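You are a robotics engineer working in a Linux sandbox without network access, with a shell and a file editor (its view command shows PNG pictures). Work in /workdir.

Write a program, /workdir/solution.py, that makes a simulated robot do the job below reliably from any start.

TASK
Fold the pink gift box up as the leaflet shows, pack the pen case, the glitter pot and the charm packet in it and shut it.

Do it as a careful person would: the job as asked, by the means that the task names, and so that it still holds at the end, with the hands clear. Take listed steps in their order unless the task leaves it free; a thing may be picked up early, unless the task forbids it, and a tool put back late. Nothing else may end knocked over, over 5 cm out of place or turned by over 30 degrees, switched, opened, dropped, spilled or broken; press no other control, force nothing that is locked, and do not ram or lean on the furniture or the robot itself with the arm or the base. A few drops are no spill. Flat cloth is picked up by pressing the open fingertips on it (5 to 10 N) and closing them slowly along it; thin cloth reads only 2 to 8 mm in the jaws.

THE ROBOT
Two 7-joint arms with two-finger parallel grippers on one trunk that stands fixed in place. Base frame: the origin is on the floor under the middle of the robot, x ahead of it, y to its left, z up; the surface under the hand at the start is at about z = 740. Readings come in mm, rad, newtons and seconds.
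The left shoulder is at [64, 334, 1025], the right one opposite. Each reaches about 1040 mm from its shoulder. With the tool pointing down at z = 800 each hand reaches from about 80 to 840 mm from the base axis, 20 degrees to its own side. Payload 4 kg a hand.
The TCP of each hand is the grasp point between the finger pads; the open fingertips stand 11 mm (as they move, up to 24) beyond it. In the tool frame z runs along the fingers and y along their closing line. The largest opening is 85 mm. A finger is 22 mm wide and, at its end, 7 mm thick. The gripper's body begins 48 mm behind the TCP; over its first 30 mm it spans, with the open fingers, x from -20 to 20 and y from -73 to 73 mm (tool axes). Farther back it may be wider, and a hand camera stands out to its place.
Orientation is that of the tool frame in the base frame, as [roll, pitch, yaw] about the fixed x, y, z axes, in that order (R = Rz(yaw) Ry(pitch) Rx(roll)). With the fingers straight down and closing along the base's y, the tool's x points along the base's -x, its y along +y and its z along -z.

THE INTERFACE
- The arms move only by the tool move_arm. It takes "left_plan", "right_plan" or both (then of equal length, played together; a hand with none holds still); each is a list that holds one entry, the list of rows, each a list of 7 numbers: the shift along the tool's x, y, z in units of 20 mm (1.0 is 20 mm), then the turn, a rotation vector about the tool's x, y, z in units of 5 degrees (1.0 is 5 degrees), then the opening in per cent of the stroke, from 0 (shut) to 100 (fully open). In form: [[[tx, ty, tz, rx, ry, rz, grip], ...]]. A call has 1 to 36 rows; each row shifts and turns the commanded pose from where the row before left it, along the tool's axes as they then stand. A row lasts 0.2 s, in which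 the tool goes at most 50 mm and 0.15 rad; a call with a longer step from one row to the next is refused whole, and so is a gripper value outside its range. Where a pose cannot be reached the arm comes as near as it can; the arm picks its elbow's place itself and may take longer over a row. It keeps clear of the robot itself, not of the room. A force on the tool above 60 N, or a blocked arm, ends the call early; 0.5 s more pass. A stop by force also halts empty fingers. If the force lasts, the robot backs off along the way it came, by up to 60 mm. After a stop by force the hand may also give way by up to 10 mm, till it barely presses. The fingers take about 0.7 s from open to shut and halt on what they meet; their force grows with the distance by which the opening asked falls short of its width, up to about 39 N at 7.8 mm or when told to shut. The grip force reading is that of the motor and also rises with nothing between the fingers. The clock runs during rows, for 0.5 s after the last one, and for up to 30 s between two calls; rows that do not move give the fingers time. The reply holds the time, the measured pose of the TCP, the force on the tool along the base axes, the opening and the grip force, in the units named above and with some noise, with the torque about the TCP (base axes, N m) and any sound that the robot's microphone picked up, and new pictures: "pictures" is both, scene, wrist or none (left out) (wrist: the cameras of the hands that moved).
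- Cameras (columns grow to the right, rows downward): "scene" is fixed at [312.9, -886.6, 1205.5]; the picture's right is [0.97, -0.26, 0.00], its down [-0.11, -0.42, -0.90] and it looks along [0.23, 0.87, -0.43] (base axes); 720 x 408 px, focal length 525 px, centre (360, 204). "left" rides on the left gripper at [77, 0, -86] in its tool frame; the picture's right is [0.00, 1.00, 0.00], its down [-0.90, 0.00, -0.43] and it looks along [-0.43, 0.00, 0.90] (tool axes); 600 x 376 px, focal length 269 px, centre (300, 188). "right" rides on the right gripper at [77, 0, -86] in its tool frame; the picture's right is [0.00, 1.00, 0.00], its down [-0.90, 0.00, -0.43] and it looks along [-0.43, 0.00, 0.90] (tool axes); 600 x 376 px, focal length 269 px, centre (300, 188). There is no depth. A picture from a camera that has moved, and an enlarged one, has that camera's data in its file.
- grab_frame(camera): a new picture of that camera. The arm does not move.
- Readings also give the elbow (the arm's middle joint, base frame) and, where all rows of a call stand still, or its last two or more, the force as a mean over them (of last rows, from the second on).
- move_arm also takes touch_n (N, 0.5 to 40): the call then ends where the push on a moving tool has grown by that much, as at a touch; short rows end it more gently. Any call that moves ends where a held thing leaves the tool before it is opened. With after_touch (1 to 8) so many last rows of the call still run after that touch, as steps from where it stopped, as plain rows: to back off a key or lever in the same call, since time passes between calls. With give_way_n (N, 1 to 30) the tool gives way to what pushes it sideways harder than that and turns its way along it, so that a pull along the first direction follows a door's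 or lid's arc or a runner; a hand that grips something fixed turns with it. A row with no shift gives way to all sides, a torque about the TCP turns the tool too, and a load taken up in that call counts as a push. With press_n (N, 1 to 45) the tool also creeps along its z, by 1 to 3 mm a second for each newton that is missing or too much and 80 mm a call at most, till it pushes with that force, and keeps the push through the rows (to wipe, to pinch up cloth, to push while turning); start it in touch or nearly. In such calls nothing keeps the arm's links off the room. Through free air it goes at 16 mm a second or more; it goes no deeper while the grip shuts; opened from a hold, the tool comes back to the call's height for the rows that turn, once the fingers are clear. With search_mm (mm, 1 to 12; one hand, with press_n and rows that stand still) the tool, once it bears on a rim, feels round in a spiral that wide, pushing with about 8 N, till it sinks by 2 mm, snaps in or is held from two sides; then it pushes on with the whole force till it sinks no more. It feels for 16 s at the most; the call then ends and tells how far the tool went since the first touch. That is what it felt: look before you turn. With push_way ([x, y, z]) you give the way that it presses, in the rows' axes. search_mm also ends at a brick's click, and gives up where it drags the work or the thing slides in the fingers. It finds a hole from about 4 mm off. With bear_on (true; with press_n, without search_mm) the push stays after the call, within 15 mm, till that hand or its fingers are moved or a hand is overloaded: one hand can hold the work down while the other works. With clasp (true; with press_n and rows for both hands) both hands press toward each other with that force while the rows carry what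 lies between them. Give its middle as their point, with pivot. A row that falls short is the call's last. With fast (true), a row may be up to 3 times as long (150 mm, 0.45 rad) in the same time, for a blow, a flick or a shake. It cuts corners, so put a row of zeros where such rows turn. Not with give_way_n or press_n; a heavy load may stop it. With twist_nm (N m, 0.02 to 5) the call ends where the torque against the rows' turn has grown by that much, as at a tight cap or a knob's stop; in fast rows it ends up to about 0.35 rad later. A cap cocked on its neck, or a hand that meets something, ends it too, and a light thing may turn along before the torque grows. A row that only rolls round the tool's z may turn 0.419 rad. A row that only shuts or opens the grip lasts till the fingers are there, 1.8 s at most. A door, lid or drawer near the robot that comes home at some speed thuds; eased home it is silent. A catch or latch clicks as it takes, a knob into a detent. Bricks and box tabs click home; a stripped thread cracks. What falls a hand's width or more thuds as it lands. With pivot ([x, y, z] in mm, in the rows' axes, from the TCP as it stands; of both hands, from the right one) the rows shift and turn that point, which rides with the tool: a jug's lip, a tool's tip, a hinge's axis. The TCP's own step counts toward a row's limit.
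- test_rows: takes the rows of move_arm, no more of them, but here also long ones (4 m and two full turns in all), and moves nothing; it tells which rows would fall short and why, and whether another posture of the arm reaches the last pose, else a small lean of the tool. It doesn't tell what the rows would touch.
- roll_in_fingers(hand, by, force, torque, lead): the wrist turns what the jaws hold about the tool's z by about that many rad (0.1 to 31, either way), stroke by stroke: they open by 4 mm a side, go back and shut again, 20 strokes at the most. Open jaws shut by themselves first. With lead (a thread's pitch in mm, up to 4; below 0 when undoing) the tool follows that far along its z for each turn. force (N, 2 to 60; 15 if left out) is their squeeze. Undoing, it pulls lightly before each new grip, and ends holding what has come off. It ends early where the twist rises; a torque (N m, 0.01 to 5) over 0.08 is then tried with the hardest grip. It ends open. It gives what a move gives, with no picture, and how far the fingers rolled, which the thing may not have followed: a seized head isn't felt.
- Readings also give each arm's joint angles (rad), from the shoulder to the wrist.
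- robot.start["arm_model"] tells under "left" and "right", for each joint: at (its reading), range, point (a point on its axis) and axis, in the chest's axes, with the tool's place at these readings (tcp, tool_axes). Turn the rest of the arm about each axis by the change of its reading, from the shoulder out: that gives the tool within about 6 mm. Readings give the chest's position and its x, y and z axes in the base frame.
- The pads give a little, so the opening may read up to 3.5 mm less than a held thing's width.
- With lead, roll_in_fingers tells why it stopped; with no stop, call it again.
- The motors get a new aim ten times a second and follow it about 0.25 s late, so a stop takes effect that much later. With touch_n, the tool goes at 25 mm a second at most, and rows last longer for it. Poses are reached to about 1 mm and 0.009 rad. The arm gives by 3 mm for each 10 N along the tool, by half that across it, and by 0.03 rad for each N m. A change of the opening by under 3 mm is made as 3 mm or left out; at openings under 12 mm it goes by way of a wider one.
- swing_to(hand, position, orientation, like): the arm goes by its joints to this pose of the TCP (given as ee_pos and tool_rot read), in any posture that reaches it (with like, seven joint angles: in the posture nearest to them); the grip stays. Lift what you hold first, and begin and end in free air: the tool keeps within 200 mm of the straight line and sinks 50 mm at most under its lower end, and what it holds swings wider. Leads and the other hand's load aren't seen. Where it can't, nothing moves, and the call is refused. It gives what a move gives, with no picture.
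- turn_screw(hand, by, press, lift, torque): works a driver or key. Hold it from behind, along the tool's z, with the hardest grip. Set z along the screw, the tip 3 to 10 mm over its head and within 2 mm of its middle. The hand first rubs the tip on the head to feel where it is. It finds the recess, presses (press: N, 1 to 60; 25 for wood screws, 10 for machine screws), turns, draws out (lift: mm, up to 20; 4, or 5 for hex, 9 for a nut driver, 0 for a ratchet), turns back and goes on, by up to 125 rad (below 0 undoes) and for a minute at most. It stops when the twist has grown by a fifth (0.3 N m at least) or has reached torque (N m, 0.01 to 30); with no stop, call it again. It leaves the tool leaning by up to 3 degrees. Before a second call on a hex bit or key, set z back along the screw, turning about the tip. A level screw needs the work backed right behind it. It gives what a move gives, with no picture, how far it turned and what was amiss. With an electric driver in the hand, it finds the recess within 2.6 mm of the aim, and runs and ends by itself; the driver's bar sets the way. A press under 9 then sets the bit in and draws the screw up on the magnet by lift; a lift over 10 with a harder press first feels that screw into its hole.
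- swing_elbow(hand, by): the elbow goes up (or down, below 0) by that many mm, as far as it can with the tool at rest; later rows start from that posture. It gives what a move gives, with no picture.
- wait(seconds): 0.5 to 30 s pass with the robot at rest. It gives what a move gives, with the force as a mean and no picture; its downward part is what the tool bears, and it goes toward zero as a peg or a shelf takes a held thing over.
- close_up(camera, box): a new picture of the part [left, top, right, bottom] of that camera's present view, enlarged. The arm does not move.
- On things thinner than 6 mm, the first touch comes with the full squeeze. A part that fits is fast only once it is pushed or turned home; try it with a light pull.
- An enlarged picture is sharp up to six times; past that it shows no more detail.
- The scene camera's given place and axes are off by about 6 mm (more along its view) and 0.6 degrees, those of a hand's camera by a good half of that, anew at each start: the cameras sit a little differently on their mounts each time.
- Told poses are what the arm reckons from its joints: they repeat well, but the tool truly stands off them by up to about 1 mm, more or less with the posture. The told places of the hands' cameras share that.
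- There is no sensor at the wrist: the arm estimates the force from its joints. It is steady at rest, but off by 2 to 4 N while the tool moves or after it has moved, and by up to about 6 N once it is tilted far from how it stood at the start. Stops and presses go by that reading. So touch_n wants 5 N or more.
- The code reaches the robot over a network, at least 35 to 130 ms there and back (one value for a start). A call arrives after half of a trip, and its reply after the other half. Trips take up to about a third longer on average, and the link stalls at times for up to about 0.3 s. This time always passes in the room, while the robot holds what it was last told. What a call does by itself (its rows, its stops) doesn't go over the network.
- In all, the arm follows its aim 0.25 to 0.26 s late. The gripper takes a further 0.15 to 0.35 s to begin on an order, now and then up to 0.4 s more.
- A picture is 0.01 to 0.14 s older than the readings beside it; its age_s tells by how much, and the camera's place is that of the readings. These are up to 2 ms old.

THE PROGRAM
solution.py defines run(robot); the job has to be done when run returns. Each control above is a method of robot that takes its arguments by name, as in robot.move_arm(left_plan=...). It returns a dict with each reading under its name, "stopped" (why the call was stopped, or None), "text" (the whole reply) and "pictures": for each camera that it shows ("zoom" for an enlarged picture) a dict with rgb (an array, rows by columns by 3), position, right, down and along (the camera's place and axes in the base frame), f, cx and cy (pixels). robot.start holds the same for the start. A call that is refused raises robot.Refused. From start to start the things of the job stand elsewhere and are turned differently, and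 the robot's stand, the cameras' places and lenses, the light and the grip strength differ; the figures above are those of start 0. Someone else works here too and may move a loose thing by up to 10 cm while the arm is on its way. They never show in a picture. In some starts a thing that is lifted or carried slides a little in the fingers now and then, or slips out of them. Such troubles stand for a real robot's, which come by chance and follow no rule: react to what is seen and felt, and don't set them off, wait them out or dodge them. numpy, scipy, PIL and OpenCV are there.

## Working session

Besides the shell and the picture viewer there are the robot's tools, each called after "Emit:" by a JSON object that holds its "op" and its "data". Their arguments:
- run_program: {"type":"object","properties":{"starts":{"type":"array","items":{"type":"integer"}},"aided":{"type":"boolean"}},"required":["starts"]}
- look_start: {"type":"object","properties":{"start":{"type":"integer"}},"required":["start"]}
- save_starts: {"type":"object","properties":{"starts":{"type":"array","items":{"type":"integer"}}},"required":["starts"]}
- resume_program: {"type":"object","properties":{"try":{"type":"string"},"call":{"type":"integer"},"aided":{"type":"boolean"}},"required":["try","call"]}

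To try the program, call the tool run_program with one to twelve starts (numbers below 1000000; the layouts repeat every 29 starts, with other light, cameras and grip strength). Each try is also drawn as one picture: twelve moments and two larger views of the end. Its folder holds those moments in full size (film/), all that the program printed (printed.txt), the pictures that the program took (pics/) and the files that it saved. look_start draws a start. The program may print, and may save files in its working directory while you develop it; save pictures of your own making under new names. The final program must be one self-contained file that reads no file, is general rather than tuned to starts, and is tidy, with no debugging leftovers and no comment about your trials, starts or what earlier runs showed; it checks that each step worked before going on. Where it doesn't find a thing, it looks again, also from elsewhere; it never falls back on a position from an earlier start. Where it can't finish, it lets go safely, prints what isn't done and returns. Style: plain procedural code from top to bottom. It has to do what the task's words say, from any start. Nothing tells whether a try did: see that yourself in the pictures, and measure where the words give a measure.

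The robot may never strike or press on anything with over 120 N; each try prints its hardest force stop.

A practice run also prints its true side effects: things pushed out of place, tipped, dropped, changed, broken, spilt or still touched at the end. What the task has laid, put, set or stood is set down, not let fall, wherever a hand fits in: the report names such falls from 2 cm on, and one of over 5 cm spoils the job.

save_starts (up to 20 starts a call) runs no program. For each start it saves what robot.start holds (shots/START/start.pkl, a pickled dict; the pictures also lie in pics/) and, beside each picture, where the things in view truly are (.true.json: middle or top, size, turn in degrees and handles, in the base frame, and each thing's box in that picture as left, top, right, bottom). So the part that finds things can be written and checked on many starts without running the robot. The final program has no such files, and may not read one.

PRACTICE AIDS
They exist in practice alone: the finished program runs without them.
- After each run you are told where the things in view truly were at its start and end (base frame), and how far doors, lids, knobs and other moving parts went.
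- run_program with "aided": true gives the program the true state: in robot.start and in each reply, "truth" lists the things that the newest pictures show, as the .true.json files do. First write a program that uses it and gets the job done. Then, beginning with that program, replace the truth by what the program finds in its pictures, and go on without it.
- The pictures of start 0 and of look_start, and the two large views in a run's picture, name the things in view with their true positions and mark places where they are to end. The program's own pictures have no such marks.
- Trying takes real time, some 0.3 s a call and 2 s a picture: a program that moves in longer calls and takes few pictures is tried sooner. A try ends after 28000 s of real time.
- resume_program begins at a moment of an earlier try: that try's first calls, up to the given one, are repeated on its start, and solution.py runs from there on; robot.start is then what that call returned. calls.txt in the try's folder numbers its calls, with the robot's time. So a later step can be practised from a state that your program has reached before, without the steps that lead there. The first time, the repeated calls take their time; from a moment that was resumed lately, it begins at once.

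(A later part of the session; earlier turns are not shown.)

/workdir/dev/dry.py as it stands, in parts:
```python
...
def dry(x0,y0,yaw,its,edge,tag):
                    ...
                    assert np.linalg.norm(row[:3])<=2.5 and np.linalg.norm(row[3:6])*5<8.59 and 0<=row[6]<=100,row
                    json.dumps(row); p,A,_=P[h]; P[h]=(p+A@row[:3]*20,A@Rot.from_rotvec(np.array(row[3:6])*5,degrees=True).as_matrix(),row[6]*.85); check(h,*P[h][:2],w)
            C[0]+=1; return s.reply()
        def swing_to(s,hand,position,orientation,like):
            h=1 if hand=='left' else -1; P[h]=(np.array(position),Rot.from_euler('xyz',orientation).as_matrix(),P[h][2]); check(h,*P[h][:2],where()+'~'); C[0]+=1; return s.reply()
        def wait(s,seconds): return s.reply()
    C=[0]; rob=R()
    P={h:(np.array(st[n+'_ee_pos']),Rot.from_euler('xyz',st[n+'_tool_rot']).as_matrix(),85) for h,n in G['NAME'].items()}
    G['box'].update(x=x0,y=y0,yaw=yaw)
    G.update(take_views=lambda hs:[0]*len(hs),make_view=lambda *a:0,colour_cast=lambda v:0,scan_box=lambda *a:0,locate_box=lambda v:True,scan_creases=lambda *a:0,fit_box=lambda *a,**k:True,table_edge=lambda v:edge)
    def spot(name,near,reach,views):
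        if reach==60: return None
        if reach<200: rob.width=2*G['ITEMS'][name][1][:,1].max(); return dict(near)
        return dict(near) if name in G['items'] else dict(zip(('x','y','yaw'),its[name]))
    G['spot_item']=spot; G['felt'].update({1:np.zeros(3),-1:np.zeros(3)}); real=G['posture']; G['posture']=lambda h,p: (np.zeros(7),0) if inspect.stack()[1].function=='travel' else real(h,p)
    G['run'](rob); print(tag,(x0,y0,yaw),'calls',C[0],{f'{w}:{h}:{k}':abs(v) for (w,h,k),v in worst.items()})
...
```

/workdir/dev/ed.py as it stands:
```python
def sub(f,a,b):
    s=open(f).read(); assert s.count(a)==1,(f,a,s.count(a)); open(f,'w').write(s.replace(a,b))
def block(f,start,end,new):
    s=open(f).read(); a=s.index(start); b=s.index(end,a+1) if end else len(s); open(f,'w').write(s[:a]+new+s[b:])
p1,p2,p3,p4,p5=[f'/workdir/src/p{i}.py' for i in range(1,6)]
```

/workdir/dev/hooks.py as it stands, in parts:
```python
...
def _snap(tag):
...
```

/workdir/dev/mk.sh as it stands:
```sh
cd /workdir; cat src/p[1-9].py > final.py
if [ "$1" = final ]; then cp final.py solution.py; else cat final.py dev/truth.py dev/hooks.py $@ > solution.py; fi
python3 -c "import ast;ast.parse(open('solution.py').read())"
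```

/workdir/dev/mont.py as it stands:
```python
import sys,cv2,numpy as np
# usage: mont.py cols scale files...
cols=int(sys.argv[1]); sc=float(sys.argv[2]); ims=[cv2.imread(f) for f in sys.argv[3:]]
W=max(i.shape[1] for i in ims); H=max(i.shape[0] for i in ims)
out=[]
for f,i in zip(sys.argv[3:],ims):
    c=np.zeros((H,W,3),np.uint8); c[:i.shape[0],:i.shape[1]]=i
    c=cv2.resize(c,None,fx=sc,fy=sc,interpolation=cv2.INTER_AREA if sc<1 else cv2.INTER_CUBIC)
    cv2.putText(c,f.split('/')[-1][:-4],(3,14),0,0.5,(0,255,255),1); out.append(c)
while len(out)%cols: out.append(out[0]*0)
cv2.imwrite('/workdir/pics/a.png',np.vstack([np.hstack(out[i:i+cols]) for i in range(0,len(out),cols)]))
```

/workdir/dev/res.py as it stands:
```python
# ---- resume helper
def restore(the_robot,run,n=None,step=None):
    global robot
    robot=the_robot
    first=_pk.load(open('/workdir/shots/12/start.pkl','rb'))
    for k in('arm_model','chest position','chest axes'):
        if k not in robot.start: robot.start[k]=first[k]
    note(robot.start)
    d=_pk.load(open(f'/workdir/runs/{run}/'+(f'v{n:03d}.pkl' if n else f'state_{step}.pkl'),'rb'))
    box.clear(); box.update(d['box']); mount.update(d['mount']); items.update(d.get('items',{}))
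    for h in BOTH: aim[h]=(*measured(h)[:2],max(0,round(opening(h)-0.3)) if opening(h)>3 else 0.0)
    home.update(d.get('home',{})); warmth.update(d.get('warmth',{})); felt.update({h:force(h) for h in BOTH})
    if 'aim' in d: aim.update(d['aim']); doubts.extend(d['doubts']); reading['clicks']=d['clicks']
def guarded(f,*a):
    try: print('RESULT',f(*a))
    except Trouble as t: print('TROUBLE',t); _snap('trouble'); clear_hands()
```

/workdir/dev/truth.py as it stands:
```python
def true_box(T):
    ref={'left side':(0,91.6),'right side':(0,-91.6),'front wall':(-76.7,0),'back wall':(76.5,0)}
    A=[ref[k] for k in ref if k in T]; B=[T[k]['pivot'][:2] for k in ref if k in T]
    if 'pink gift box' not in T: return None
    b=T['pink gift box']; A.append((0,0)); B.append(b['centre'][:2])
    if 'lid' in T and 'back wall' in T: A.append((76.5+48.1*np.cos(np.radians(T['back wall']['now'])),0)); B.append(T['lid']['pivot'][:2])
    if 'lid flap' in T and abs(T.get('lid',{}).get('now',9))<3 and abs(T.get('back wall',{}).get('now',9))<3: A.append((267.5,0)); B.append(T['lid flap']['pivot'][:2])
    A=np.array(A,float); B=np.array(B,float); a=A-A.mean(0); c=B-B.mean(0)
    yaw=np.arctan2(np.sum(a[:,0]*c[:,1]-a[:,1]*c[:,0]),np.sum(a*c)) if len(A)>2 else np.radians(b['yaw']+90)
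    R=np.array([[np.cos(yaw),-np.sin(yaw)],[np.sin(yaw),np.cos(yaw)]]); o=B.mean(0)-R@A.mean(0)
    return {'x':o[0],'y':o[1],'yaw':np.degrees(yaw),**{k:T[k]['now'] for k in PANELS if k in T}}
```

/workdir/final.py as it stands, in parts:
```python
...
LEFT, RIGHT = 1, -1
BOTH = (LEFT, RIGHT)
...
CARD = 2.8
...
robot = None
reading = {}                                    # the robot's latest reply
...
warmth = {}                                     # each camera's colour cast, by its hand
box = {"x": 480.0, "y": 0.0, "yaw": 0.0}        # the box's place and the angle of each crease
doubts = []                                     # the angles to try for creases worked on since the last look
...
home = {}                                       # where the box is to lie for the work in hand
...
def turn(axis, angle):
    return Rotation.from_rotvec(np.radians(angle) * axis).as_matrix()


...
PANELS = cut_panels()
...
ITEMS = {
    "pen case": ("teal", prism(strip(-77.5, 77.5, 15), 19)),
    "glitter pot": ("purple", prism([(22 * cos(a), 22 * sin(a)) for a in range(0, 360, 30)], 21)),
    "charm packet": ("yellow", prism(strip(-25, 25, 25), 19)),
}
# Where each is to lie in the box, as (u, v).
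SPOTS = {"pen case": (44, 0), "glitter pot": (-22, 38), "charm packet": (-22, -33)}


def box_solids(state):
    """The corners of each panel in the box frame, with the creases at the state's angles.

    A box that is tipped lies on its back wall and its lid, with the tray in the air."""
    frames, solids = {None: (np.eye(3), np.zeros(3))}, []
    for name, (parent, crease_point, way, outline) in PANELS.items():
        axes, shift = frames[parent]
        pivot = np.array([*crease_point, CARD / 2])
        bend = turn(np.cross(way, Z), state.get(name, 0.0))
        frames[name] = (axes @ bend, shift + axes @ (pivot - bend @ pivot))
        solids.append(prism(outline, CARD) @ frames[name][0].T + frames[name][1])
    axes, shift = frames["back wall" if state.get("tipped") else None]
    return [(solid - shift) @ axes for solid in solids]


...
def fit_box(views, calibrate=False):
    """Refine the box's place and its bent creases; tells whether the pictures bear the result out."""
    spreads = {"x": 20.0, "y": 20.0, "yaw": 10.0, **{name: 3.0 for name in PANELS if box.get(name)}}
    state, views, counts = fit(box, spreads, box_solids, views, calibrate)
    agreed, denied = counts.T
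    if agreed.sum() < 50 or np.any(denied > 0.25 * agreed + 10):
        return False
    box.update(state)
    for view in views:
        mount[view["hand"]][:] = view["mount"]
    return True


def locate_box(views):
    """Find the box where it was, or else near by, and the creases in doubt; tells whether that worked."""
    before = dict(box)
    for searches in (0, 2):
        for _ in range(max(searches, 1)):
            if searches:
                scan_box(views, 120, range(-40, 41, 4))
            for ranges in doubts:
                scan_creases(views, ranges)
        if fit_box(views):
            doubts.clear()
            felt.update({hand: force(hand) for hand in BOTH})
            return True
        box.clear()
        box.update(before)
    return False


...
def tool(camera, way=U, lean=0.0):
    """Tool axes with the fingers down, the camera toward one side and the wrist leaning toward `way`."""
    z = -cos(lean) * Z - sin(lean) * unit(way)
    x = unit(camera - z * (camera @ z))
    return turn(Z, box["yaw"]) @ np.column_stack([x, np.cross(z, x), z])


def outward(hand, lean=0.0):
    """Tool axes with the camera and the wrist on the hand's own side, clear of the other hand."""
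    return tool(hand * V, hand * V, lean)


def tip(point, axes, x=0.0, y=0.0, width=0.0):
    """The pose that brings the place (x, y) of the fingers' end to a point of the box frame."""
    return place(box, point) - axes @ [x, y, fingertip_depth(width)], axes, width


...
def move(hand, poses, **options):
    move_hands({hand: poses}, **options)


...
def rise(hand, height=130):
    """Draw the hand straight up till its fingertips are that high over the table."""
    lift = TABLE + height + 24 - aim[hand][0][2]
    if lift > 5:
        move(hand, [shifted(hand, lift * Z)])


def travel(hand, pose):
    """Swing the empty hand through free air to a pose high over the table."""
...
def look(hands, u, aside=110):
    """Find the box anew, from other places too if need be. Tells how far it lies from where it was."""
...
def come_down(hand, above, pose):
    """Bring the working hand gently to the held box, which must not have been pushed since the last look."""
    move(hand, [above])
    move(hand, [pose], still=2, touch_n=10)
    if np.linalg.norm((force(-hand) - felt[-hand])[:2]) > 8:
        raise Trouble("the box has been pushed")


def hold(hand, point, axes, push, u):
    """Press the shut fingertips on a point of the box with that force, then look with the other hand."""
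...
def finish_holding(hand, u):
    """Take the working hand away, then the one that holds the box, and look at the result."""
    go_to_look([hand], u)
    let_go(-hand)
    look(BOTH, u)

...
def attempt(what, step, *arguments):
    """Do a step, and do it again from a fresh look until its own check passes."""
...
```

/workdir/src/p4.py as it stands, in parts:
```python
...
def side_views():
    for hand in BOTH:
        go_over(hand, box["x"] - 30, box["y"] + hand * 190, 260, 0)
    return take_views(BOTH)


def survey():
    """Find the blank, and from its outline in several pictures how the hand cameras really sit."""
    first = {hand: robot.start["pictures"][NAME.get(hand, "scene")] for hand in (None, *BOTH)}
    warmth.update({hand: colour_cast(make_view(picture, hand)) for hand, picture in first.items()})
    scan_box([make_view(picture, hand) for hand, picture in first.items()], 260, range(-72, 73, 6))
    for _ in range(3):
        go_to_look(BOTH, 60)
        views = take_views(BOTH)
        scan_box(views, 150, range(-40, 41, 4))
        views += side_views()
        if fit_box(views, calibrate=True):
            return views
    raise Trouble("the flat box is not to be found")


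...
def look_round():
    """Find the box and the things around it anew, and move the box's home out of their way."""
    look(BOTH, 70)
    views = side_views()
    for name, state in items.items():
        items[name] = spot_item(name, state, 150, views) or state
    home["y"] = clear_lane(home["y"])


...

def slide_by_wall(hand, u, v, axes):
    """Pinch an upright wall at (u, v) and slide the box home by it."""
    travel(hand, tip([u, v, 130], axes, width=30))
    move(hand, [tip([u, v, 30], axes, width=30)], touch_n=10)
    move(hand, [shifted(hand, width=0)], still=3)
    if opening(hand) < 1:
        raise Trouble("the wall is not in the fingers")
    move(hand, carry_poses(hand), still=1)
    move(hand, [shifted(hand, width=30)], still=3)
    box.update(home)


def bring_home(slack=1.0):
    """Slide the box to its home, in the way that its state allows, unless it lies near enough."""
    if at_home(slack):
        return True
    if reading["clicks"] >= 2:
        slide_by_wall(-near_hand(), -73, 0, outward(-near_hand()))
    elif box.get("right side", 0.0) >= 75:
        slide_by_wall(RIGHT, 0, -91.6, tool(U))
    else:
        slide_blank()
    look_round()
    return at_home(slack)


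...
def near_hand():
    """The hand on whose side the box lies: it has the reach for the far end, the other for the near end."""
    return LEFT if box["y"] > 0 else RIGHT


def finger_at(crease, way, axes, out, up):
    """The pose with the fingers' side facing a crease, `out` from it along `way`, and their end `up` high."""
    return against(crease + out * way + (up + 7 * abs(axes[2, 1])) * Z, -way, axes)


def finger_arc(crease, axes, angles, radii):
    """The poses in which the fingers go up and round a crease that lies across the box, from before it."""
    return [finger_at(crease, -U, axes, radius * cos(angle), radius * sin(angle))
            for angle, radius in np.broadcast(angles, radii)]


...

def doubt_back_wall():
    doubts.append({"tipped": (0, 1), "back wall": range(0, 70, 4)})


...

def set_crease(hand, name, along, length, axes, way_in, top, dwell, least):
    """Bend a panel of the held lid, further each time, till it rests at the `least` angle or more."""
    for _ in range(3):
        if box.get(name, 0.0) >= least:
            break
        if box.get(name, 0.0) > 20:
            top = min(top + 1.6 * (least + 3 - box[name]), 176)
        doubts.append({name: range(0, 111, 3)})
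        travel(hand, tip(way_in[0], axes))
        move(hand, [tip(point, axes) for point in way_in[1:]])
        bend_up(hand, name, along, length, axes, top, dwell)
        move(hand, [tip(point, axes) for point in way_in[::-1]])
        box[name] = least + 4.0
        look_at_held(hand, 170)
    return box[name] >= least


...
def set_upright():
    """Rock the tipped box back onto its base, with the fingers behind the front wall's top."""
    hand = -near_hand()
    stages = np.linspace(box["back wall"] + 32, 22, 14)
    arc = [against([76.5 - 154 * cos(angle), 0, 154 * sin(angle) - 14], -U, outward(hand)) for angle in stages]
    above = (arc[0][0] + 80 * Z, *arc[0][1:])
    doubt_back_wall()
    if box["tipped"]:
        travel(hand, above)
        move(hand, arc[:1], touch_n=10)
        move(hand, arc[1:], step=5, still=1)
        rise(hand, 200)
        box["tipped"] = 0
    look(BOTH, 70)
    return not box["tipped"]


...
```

```bash
cd /workdir && cat runs/074_start93/log.txt | cut -c1-200; python3 dev/mont.py 4 1 runs/074_start93/s*.png
```

```text
  v1 t=542 n=1 ok (428,45,-0.1) err [ 0.4  0.4 -0.3] FW=91/89 WT=87/92 IW=90/87 LS=96/91 LFE=96/90 LBE=97/93 RS=96/92 RFE=97/90 RBE=98/93
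   s1 fold_back_wall:11 t=559 30.0 -1.0 0 {'RS': 91.5, 'LS': 91.4, 'RFE': 90.0, 'LFE': 90.0, 'WT': 92.2, 'RBE': 92.8, 'LBE': 92.3, 'IW': 86.9, 'FW': 90.5, 'BW': 53.0} F [ 1.  1. 30.] [-9. -2. 11.] w
   s2 fold_back_wall:12 t=563 3.0 -1.0 0 {'BW': 18.0} F [ 1.  1. 31.] [-1. -1.  2.] w
   s3 fold_back_wall:14 t=570 78.0 -0.0 0 {'RBE': 100.9, 'LBE': 100.9, 'BW': 90.9} F [ 1.  1. 30.] [-5. -1.  3.] w
   s4 fold_back_wall:16 t=582 20.0 -1.0 0 {'RBE': 92.6, 'LBE': 92.1, 'BW': 42.8} F [ 1.  1. 31.] [0. 1. 1.] w
  v2 t=594 n=2 ok (427,45,-0.1) err [-19.4   0.5  -0.3] BW=43/43
RESULT True
1.0 43.0935751446161
   s5 end t=594 21.0 -1.0 0 {} F [ 3. -1. -2.] [-1.  1. -1.] w
```

View /workdir/pics/a.png

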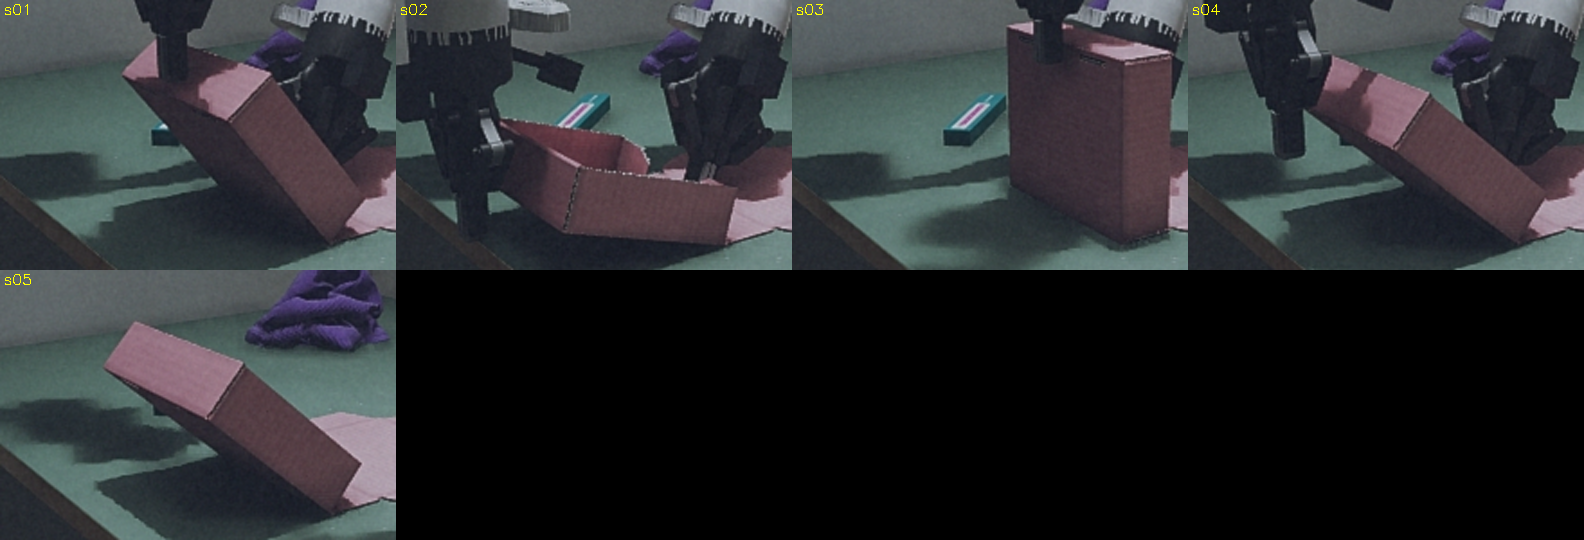

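```bash
cd /workdir && python3 - <<'E'
exec(open('/workdir/dev/ed.py').read())
block(p4,'def doubt_back_wall','def set_crease(','''def tip_tray(hand):
    """Tip the tray up about the back wall's crease: at first by the front wall's face, then from below."""
    crease, axes = np.array([76.5, 0, 0]), tool(U)
    travel(hand, finger_at(crease, -U, axes, 175, 150))
    come_down(hand, *(finger_at(crease, -U, axes, 165, up) for up in (70, 20)))
    if box["back wall"] < 15:
        move(hand, finger_arc(crease, axes, np.linspace(8, 60, 27), 150), step=6, still=8)
        move(hand, [finger_at(crease, -U, axes, 168, up) for up in (100, 20)], step=12)
    angles = np.linspace(10, 91, 28)
    move(hand, finger_arc(crease, axes, angles, np.interp(angles, [10, 40], [147, 138])), step=10)
    wait(8)
    move(hand, finger_arc(crease, axes, np.linspace(85, 30, 12), np.linspace(138, 165, 12)), step=15)
    rise(hand, 200)


def fold_back_wall():
    """Fold the back wall against the ears, by holding it down and tipping the tray up to it.

    Lifting the lid instead would bend the lid's own crease, which is the weaker. The box stays tipped."""
    hand = -near_hand()
    box["tipped"] = 1
    hold(-hand, [104, 0, CARD], tool(-hand * V, U - 0.4 * hand * V, 34), 30, 0)
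    doubts.append(TIPPING)
    if box["back wall"] < 32:
        tip_tray(hand)
        box["back wall"] = 43.0
    finish_holding(hand, 70)
    return box["back wall"] >= 32


''')
sub(p4,'''    doubt_back_wall()
    if box["tipped"]:''','''    doubts.append(TIPPING)
    if box["tipped"]:''')
sub(p4,'''    look(BOTH, 70)
    views = side_views()''','''    if box["tipped"]:
        doubts.append(TIPPING)
    look(BOTH, 70)
    views = side_views()''')
sub(p4,'''def slide_by_wall(hand, u, v, axes):
    """Pinch an upright wall at (u, v) and slide the box home by it."""
    travel(hand, tip([u, v, 130], axes, width=30))
    move(hand, [tip([u, v, 30], axes, width=30)], touch_n=10)''','''def slide_by_wall(hand, point, axes):
    """Pinch an upright wall at that point and slide the box home by it."""
    travel(hand, tip(point + 100 * Z, axes, width=30))
    move(hand, [tip(point, axes, width=30)], touch_n=10)''')
sub(p4,'''    if reading["clicks"] >= 2:
        slide_by_wall(-near_hand(), -73, 0, outward(-near_hand()))
    elif box.get("right side", 0.0) >= 75:
        slide_by_wall(RIGHT, 0, -91.6, tool(U))''','''    if box["tipped"]:
        slide_by_wall(RIGHT, [76.5, 0, 0] + turn(V, box["back wall"]) @ [-41.5, -91.6, 28], tool(U))
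    elif reading["clicks"] >= 2:
        slide_by_wall(-near_hand(), [-73, 0, 30], outward(-near_hand()))
    elif box["right side"] >= 75:
        slide_by_wall(RIGHT, [0, -91.6, 30], tool(U))''')
sub(p1,'''def box_solids(state):''','''# The ways in which the box may lie once the back wall's crease has been worked on.
TIPPING = {"tipped": (0, 1), "back wall": range(0, 70, 4)}


def box_solids(state):''')
sub(p1,'''(-22, -33)}


# The ways''','''(-22, -33)}

# The ways''')
sub(p1,'state.get("tipped")','state["tipped"]')
sub(p1,'state.get(name, 0.0))','state[name])')
sub(p1,'''box = {"x": 480.0, "y": 0.0, "yaw": 0.0}        # the box's place and the angle of each crease''','''box = {}                                        # the box's place and the angle of each crease''')
import re
for f in (p2,p4):
    s=open(f).read(); s=re.sub(r'box\.get\(([^,()]+), 0\.0\)',r'box[\1]',s); s=s.replace('box.get(name)','box[name]'); open(f,'w').write(s)
sub(p2,'''        box.clear()
        box.update(before)''','''        box.update(before)''')
sub(p4,'''    first = {hand: robot.start''','''    box.update(dict.fromkeys(PANELS, 0.0), x=480.0, y=0.0, yaw=0.0, tipped=0)
    first = {hand: robot.start''')
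sub('/workdir/dev/res.py',"box.clear(); box.update(d['box'])","box.update(dict.fromkeys(PANELS,0.0),tipped=0); box.update(d['box'])")
sub('/workdir/dev/dry.py',"G['box'].update(x=x0,y=y0,yaw=yaw)","")
sub('/workdir/dev/dry.py',"scan_box=lambda *a:0","scan_box=lambda *a:G['box'].update(x=x0,y=y0,yaw=yaw)")
E
grep -n "box.get\|\.get(" src/*.py
cat > dev/x6.py <<'E'
def run(r):
    global _SNAP
    _SNAP=('set_upright','slide_by_wall')
    restore(r,'070_start93',step='crease_one_wing_of_the_lid')
    def go():
        attempt("fold the back wall", fold_back_wall)
        hand = near_hand()
        attempt("crease one wing of the lid", fold_lid_panels, -hand, False)
        home['y']-=60
        attempt("crease the other wing and the flap", fold_lid_panels, hand, True)
        attempt("set the box upright", set_upright)
        for name in ITEMS:
            attempt(f"pack the {name}", pack, name)
        attempt("set the box square", bring_home)
        attempt("shut the lid", shut_lid)
    guarded(go); _snap('end')
E
bash dev/mk.sh dev/res.py dev/x6.py; timeout 500 python3 dev/dry.py 9 2>&1 | tail -30 | cut -c1-900
```

```text
src/p2.py:17:        "mount": mount.get(hand, np.zeros(6)),
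src/p2.py:24:    rgb = true_colours(picture["rgb"]) * np.exp(warmth.get(hand, 0.0) * np.float32([-1, 0, 0.42]))
src/p2.py:155:        seen = [{**view, "mount": mounts.get(view["hand"], view["mount"])} for view in views]
src/p3.py:47:    clicks = reading.get("clicks", 0) + reply["text"].count("click")
src/p3.py:83:            meant = {hand: paths.get(hand, [aim[hand]] * length) for hand in BOTH}
src/p4.py:17:    first = {hand: robot.start["pictures"][NAME.get(hand, "scene")] for hand in (None, *BOTH)}
src/p4.py:32:    near = items.get(name, {"x": box["x"], "y": box["y"], "yaw": 0.0})
9 (450.0, 100.0, 36.0) calls 369 {'fold_front/roll_inner_wall:-1:gap': 14, 'shut_lid:-1:gap': 17, 'shut_lid:1:gap': 16}
```

Emit:
{"op": "resume_program", "data": {"try": "070_start93", "call": 217, "aided": true}}

```text
start 93: the program ran to its end; ended at 789 s after 116 calls; force stops 0; side effects: none; picture: runs/075_start93/film.png
truly, at the start (base frame, mm): pink gift box middle [594.0, 44.0, 741.0], turned -114.0 degrees; pen case middle [573.0, 338.0, 749.0], turned -44.0 degrees; pink gift box inside top [595.0, 43.0, 743.0], turned -114.0 degrees; glitter pot middle [467.0, -228.0, 750.0], turned -118.0 degrees; charm packet middle [594.0, -262.0, 749.0], turned -88.0 degrees; pink gift box left front ear middle [546.0, 191.0, 741.0], turned to -0.0 degrees (shut 90.0, open 0.0); pink gift box wall top middle [476.0, 95.0, 741.0], turned to -0.0 degrees (shut 90.0, open 0.0); pink gift box front wall middle [501.0, 84.0, 741.0], turned to -0.0 degrees (shut 90.0, open 0.0); pink gift box inner wall middle [451.0, 106.0, 741.0], turned to 0.0 degrees (shut 90.0, open 0.0); pink gift box left side middle [640.0, 150.0, 741.0], turned to 0.0 degrees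 (shut 90.0, open 0.0); pink gift box right front ear middle [453.0, -21.0, 741.0], turned to -0.0 degrees (shut 90.0, open 0.0); pink gift box left back ear middle [732.0, 110.0, 741.0], turned to 0.0 degrees (shut 90.0, open 0.0); pink gift box right side middle [547.0, -62.0, 741.0], turned to 0.0 degrees (shut 90.0, open 0.0); pink gift box back wall middle [686.0, 4.0, 741.0], turned to -0.0 degrees (shut 90.0, open 0.0); pink gift box right back ear middle [639.0, -102.0, 741.0], turned to 0.0 degrees (shut 90.0, open 0.0); pink gift box right lid wing middle [734.0, -132.0, 741.0], turned to 0.0 degrees (shut 90.0, open 0.0)
truly, at the end (base frame, mm): pink gift box middle [446.0, -17.0, 792.0], turned -90.0 degrees; pen case middle [573.0, 338.0, 749.0], turned -44.0 degrees; pink gift box inside top [448.0, -17.0, 792.0], turned -90.0 degrees; glitter pot middle [467.0, -228.0, 750.0], turned -118.0 degrees; charm packet middle [594.0, -262.0, 749.0], turned -88.0 degrees; pink gift box lid flap middle [714.0, -19.0, 742.0], turned to 0.2 degrees (shut 90.0, open 0.0); pink gift box left lid wing middle [627.0, 67.0, 760.0], turned to 94.4 degrees (shut 90.0, open 0.0); pink gift box lid middle [623.0, -19.0, 742.0], turned to -0.0 degrees (shut 90.0, open 0.0); pink gift box right lid wing middle [625.0, -105.0, 760.0], turned to 92.1 degrees (shut 90.0, open 0.0); pink gift box wall top middle [423.0, -17.0, 877.0], turned to 91.8 degrees (shut 90.0, open 0.0); pink gift box right side middle [461.0, -108.0, 810.0], turned to 90.9 degrees (shut 90.0, open 0.0); pink gift box inner wall middle [410.0, -17.0, 857.0], turned to 87.3 degrees (shut 90.0, open 0.0); box leaflet middle [994.0, 90.0, 873.0], turned -88.0 degrees; pink gift box front wall middle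 [405.0, -17.0, 861.0], turned to 89.4 degrees (shut 90.0, open 0.0); pink gift box left back ear middle [516.0, 46.0, 762.0], turned to 92.0 degrees (shut 90.0, open 0.0); pink gift box right back ear middle [515.0, -82.0, 762.0], turned to 92.5 degrees (shut 90.0, open 0.0)
truly, parts that move: pink gift box left front ear turns from 90 (shut) to 0 (open) degrees: -0 at the start, -0 to -0 on the way, -0 at the end; pink gift box wall top turns from 90 (shut) to 0 (open) degrees: -0 at the start, -0 to 92.4 on the way, 91.8 at the end; pink gift box front wall turns from 90 (shut) to 0 (open) degrees: -0 at the start, -0 to 90.5 on the way, 89.4 at the end; pink gift box inner wall turns from 90 (shut) to 0 (open) degrees: 0 at the start, 0 to 87.3 on the way, 87.3 at the end; pink gift box left side turns from 90 (shut) to 0 (open) degrees: 0 at the start, 0 to 91.4 on the way, 91.3 at the end; pink gift box right front ear turns from 90 (shut) to 0 (open) degrees: -0 at the start, -0 to 89.6 on the way, 89.6 at the end; pink gift box left back ear turns from 90 (shut) to 0 (open) degrees: 0 at the start, 0 to 104.6 on the way, 92 at the end; pink gift box right side turns from 90 (shut) to 0 (open) degrees: 0 at the start, 0 to 91.5 on the way, 90.9 at the end
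```

```bash
cd /workdir && cat runs/075_start93/log.txt | cut -c1-200; python3 dev/mont.py 4 0.8 runs/075_start93/s*.png
```

```text
== fold the back wall t=518.8 []
  v1 t=541 n=1 ok (427,45,-0.1) err [-0.3  0.2 -0.3] FW=91/89 WT=88/92 IW=90/87 LS=96/91 LFE=96/0 LBE=97/93 RS=96/92 RFE=97/0 RBE=98/93
  v2 t=593 n=2 ok (427,45,-0.1) err [-19.8   0.8  -0.2] BW=43/43
== crease one wing of the lid t=592.6 [-1, 0]
  v3 t=610 n=1 ok (428,45,-0.1) err [-19.    1.   -0.3]
   bite -> 14.8
  v4 t=652 n=1 ok (428,45,0.3) err [-19.1   0.4  -0. ] RLW=90/92
  v5 t=660 n=2 ok (428,45,0.2) err [-18.8   0.8  -0.3] RFE=97/90 RLW=96/92
== crease the other wing and the flap t=660.1 [1, 1]
   s1 slide_by_wall:3 t=672 20.0 -1.0 0 {'RS': 91.4, 'LS': 91.3, 'WT': 91.9, 'RBE': 92.5, 'LBE': 92.1, 'IW': 87.2, 'FW': 89.4, 'BW': 42.5, 'RLW': 92.2, 'RFE': 89.6} F [ 1. -1.  0.] [1. 1. 1.] w 30.0/0
   s2 slide_by_wall:4 t=675 21.0 -0.0 -1 {} F [ 1. -1.  0.] [1. 0. 1.] w 2.8/38
   s3 slide_by_wall:7 t=678 19.0 -62.0 -1 {} F [ 1. -1.  0.] [-0.  1.  1.] w 2.8/38
   s4 slide_by_wall:8 t=680 19.0 -62.0 0 {} F [ 1. -1.  0.] [-0.  1.  1.] w 30.0/0
  v6 t=688 n=2 ok (427,-15,-0.8) err [-18.8   1.1  -0.4]
  v7 pen case (576,339,47) err 2.6 1.2 1.1 z=749 tilt=0
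  v8 glitter pot (466,-227,0) err -1.0 0.7 28.0 z=750 tilt=0
  v9 charm packet NONE
   clear_lane -> -10.3
  v10 t=722 n=1 ok (427,-16,-0.7) err [-19.    1.   -0.2]
   bite -> 13.5
  v11 t=764 n=1 ok (427,-16,-0.8) err [-18.5   0.6  -0.1] LLW=90/94
   TEXT left hand out of reach, approached as far as the arm can: row 4 (row 4: joint 4 at its end (1 is at the shoulder); short by 38.0 mm and 0.0 rad)
crease the other wing and the flap: a move ended early: out of reach
   s5 trouble t=775 20.0 -1.0 1 {'LLW': 94.4} F [ 2.  2. -1.] [-3.  1. 36.] w
   TEXT left hand out of reach, approached as far as the arm can: row 1 (row 1: joint 4 at its end (1 is at the shoulder); short by 11.0 mm and 0.0 rad)
the left hand could not be lifted clear: a move ended early: out of reach
   TEXT left hand out of reach, approached as far as the arm can: row 2 (row 2: joint 4 at its end (1 is at the shoulder); short by 21.0 mm and 0.0 rad)
TROUBLE a move ended early: out of reach
   s6 trouble t=783 19.0 -1.0 1 {} F [-0.  1.  0.] [1. 1. 0.] w
   s7 trouble t=783 19.0 -1.0 1 {} F [-0.  1.  0.] [1. 1. 0.] w
   TEXT left hand out of reach, approached as far as the arm can: row 1 (row 1: joint 4 at its end (1 is at the shoulder); short by 37.0 mm and 0.0 rad)
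the left hand could not be lifted clear: a move ended early: out of reach
   s8 end t=789 19.0 -1.0 1 {} F [-1.  1.  0.] [1. 1. 0.] w
```

View /workdir/pics/a.png

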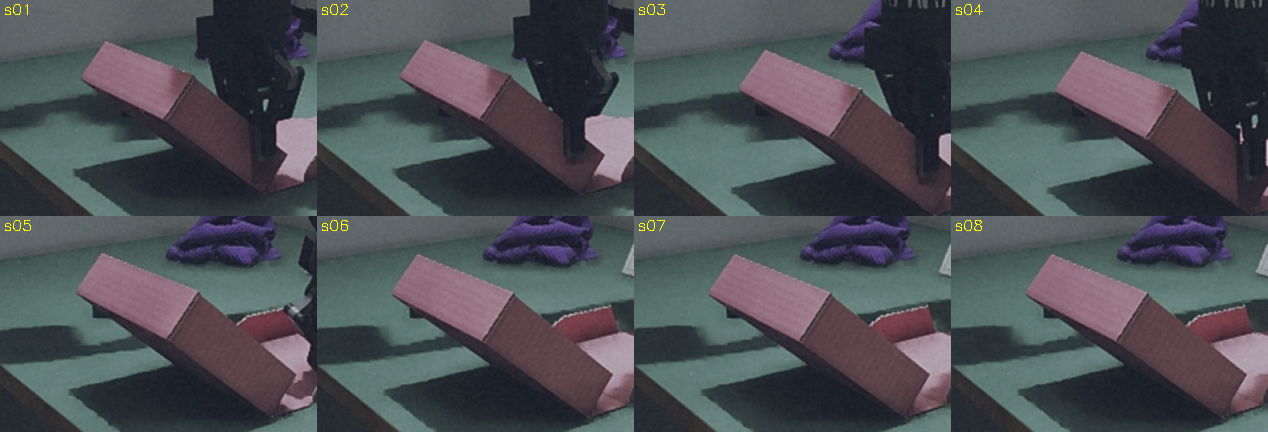

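```bash
cd /workdir; ls; wc -l src/*.py final_073.py; cat dev/mk.sh; cat dev/x6.py; cat dev/res.py
```

```text
dev
final.py
final_073.py
pics
runs
shots
solution.py
src
src_041
src_043
src_054
src_055
src_057
src_058
src_069
src_073
start0
   138 src/p1.py
   314 src/p2.py
   218 src/p3.py
   672 src/p4.py
    60 src/p5.py
  1387 final_073.py
  2789 total
cd /workdir; cat src/p[1-9].py > final.py
if [ "$1" = final ]; then cp final.py solution.py; else cat final.py dev/truth.py dev/hooks.py $@ > solution.py; fi
python3 -c "import ast;ast.parse(open('solution.py').read())"
def run(r):
    global _SNAP
    _SNAP=('set_upright','slide_by_wall')
    restore(r,'070_start93',step='crease_one_wing_of_the_lid')
    def go():
        attempt("fold the back wall", fold_back_wall)
        hand = near_hand()
        attempt("crease one wing of the lid", fold_lid_panels, -hand, False)
        home['y']-=60
        attempt("crease the other wing and the flap", fold_lid_panels, hand, True)
        attempt("set the box upright", set_upright)
        for name in ITEMS:
            attempt(f"pack the {name}", pack, name)
        attempt("set the box square", bring_home)
        attempt("shut the lid", shut_lid)
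    guarded(go); _snap('end')
# ---- resume helper
def restore(the_robot,run,n=None,step=None):
    global robot
    robot=the_robot
    first=_pk.load(open('/workdir/shots/12/start.pkl','rb'))
    for k in('arm_model','chest position','chest axes'):
        if k not in robot.start: robot.start[k]=first[k]
    note(robot.start)
    d=_pk.load(open(f'/workdir/runs/{run}/'+(f'v{n:03d}.pkl' if n else f'state_{step}.pkl'),'rb'))
    box.update(dict.fromkeys(PANELS,0.0),tipped=0); box.update(d['box']); mount.update(d['mount']); items.update(d.get('items',{}))
    for h in BOTH: aim[h]=(*measured(h)[:2],max(0,round(opening(h)-0.3)) if opening(h)>3 else 0.0)
    home.update(d.get('home',{})); warmth.update(d.get('warmth',{})); felt.update({h:force(h) for h in BOTH})
    if 'aim' in d: aim.update(d['aim']); doubts.extend(d['doubts']); reading['clicks']=d['clicks']
def guarded(f,*a):
    try: print('RESULT',f(*a))
    except Trouble as t: print('TROUBLE',t); _snap('trouble'); clear_hands()
```

```bash
cd /workdir; cat src/p1.py
```

```text
"""Fold the pink gift box, pack the pen case, the glitter pot and the charm packet, and shut it.

Lengths are in mm and angles in degrees. The box frame lies on the table under the middle of the
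box's base, with u toward the lid, v to the left and z up. A hand is named by its side, +1 or -1.
A pose is the TCP's position, the tool's axes and the opening of the fingers.
"""
import itertools
import re

import cv2
import numpy as np
from scipy.optimize import least_squares
from scipy.spatial.transform import Rotation

LEFT, RIGHT = 1, -1
BOTH = (LEFT, RIGHT)
NAME = {LEFT: "left", RIGHT: "right"}
U, V, Z = np.eye(3)
TABLE = 740.0
CARD = 2.8
STROKE = 85.0

robot = None
reading = {}                                    # the robot's latest reply
aim = {}                                        # each hand's commanded pose
mount = {hand: np.zeros(6) for hand in BOTH}    # how far each hand camera sits off its told place
warmth = {}                                     # each camera's colour cast, by its hand
box = {}                                        # the box's place and the angle of each crease
doubts = []                                     # the angles to try for creases worked on since the last look
felt = {}                                       # the force on each hand at the last look
home = {}                                       # where the box is to lie for the work in hand
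items = {}                                      # the place of each thing to be packed


class Trouble(Exception):
    """A step did not work."""


# ---------------------------------------------------------------- geometry

def sin(angle):
    return np.sin(np.radians(angle))


def cos(angle):
    return np.cos(np.radians(angle))


def unit(vector):
    return vector / np.linalg.norm(vector)


def turn(axis, angle):
    return Rotation.from_rotvec(np.radians(angle) * axis).as_matrix()


def heading(angle):
    return cos(angle) * U + sin(angle) * V


def place(thing, points):
    """Points given in a thing's own frame, in the base frame."""
    return np.asarray(points, float) @ turn(Z, thing["yaw"]).T + [thing["x"], thing["y"], TABLE]


def local(thing, points):
    """Points given in the base frame, in a thing's own frame."""
    return (np.asarray(points, float) - place(thing, [0, 0, 0])) @ turn(Z, thing["yaw"])


def fingertip_depth(width):
    """How far the fingers' end stands beyond the TCP at that opening."""
    return np.sqrt(57 ** 2 - (width / 2 - 6) ** 2) - 32.7


def strip(start, end, half_width):
    return [(start, -half_width), (end, -half_width), (end, half_width), (start, half_width)]


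def prism(outline, height):
    return np.array([(u, v, z) for z in (0.0, height) for u, v in outline])


def cut_panels():
    """Each panel of the blank: its parent, a point of its crease, the way it extends, its outline."""
    panels = {
        "base": (None, (0, 0), U, strip(-76.7, 76.5, 91.6)),
        "front wall": ("base", (-76.7, 0), -U, strip(-76.7, -124.6, 93.0)),
        "wall top": ("front wall", (-124.6, 0), -U, strip(-124.6, -131.5, 89.0)),
        "inner wall": ("wall top", (-131.5, 0), -U, strip(-131.5, -177.0, 86.0)),
        "back wall": ("base", (76.5, 0), U, strip(76.5, 124.6, 91.5)),
        "lid": ("back wall", (124.6, 0), U, strip(124.6, 267.5, 87.5)),
        "lid flap": ("lid", (267.5, 0), U, [(267.5, -82), (307, -70.5), (307, 70.5), (267.5, 82)]),
    }
    side = [(-73.2, 91.6), (73.2, 91.6), (73.2, 139.6), (-73.2, 139.6)]
    front_ear = [(-73.2, 94), (-132.5, 94), (-132.5, 127), (-113, 137.5), (-73.2, 137.5)]
    back_ear = [(73.2, 95.5), (127.5, 95.5), (127.5, 127.5), (107.5, 137.5), (73.2, 137.5)]
    wing = [(130, 86.7), (137, 102), (147, 111), (175, 127), (245, 127), (260, 86.7)]
    for s, name in NAME.items():
        mirror = np.array([1, s])
        panels[f"{name} side"] = ("base", (0, s * 91.6), s * V, side * mirror)
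        panels[f"{name} front ear"] = (f"{name} side", (-73.2, 0), -U, front_ear * mirror)
        panels[f"{name} back ear"] = (f"{name} side", (73.2, 0), U, back_ear * mirror)
        panels[f"{name} lid wing"] = ("lid", (0, s * 86.7), s * V, wing * mirror)
    return panels


PANELS = cut_panels()

# Each thing to be packed: its colour, and its corners with the width to be gripped along v.
ITEMS = {
    "pen case": ("teal", prism(strip(-77.5, 77.5, 15), 19)),
    "glitter pot": ("purple", prism([(22 * cos(a), 22 * sin(a)) for a in range(0, 360, 30)], 21)),
    "charm packet": ("yellow", prism(strip(-25, 25, 25), 19)),
}

# Where each is to lie in the box, as (u, v).
SPOTS = {"pen case": (44, 0), "glitter pot": (-22, 38), "charm packet": (-22, -33)}

# The ways in which the box may lie once the back wall's crease has been worked on.
TIPPING = {"tipped": (0, 1), "back wall": range(0, 70, 4)}


def box_solids(state):
    """The corners of each panel in the box frame, with the creases at the state's angles.

    A box that is tipped lies on its back wall and its lid, with the tray in the air."""
    frames, solids = {None: (np.eye(3), np.zeros(3))}, []
    for name, (parent, crease_point, way, outline) in PANELS.items():
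        axes, shift = frames[parent]
        pivot = np.array([*crease_point, CARD / 2])
        bend = turn(np.cross(way, Z), state[name])
        frames[name] = (axes @ bend, shift + axes @ (pivot - bend @ pivot))
        solids.append(prism(outline, CARD) @ frames[name][0].T + frames[name][1])
    axes, shift = frames["back wall" if state["tipped"] else None]
    return [(solid - shift) @ axes for solid in solids]
```

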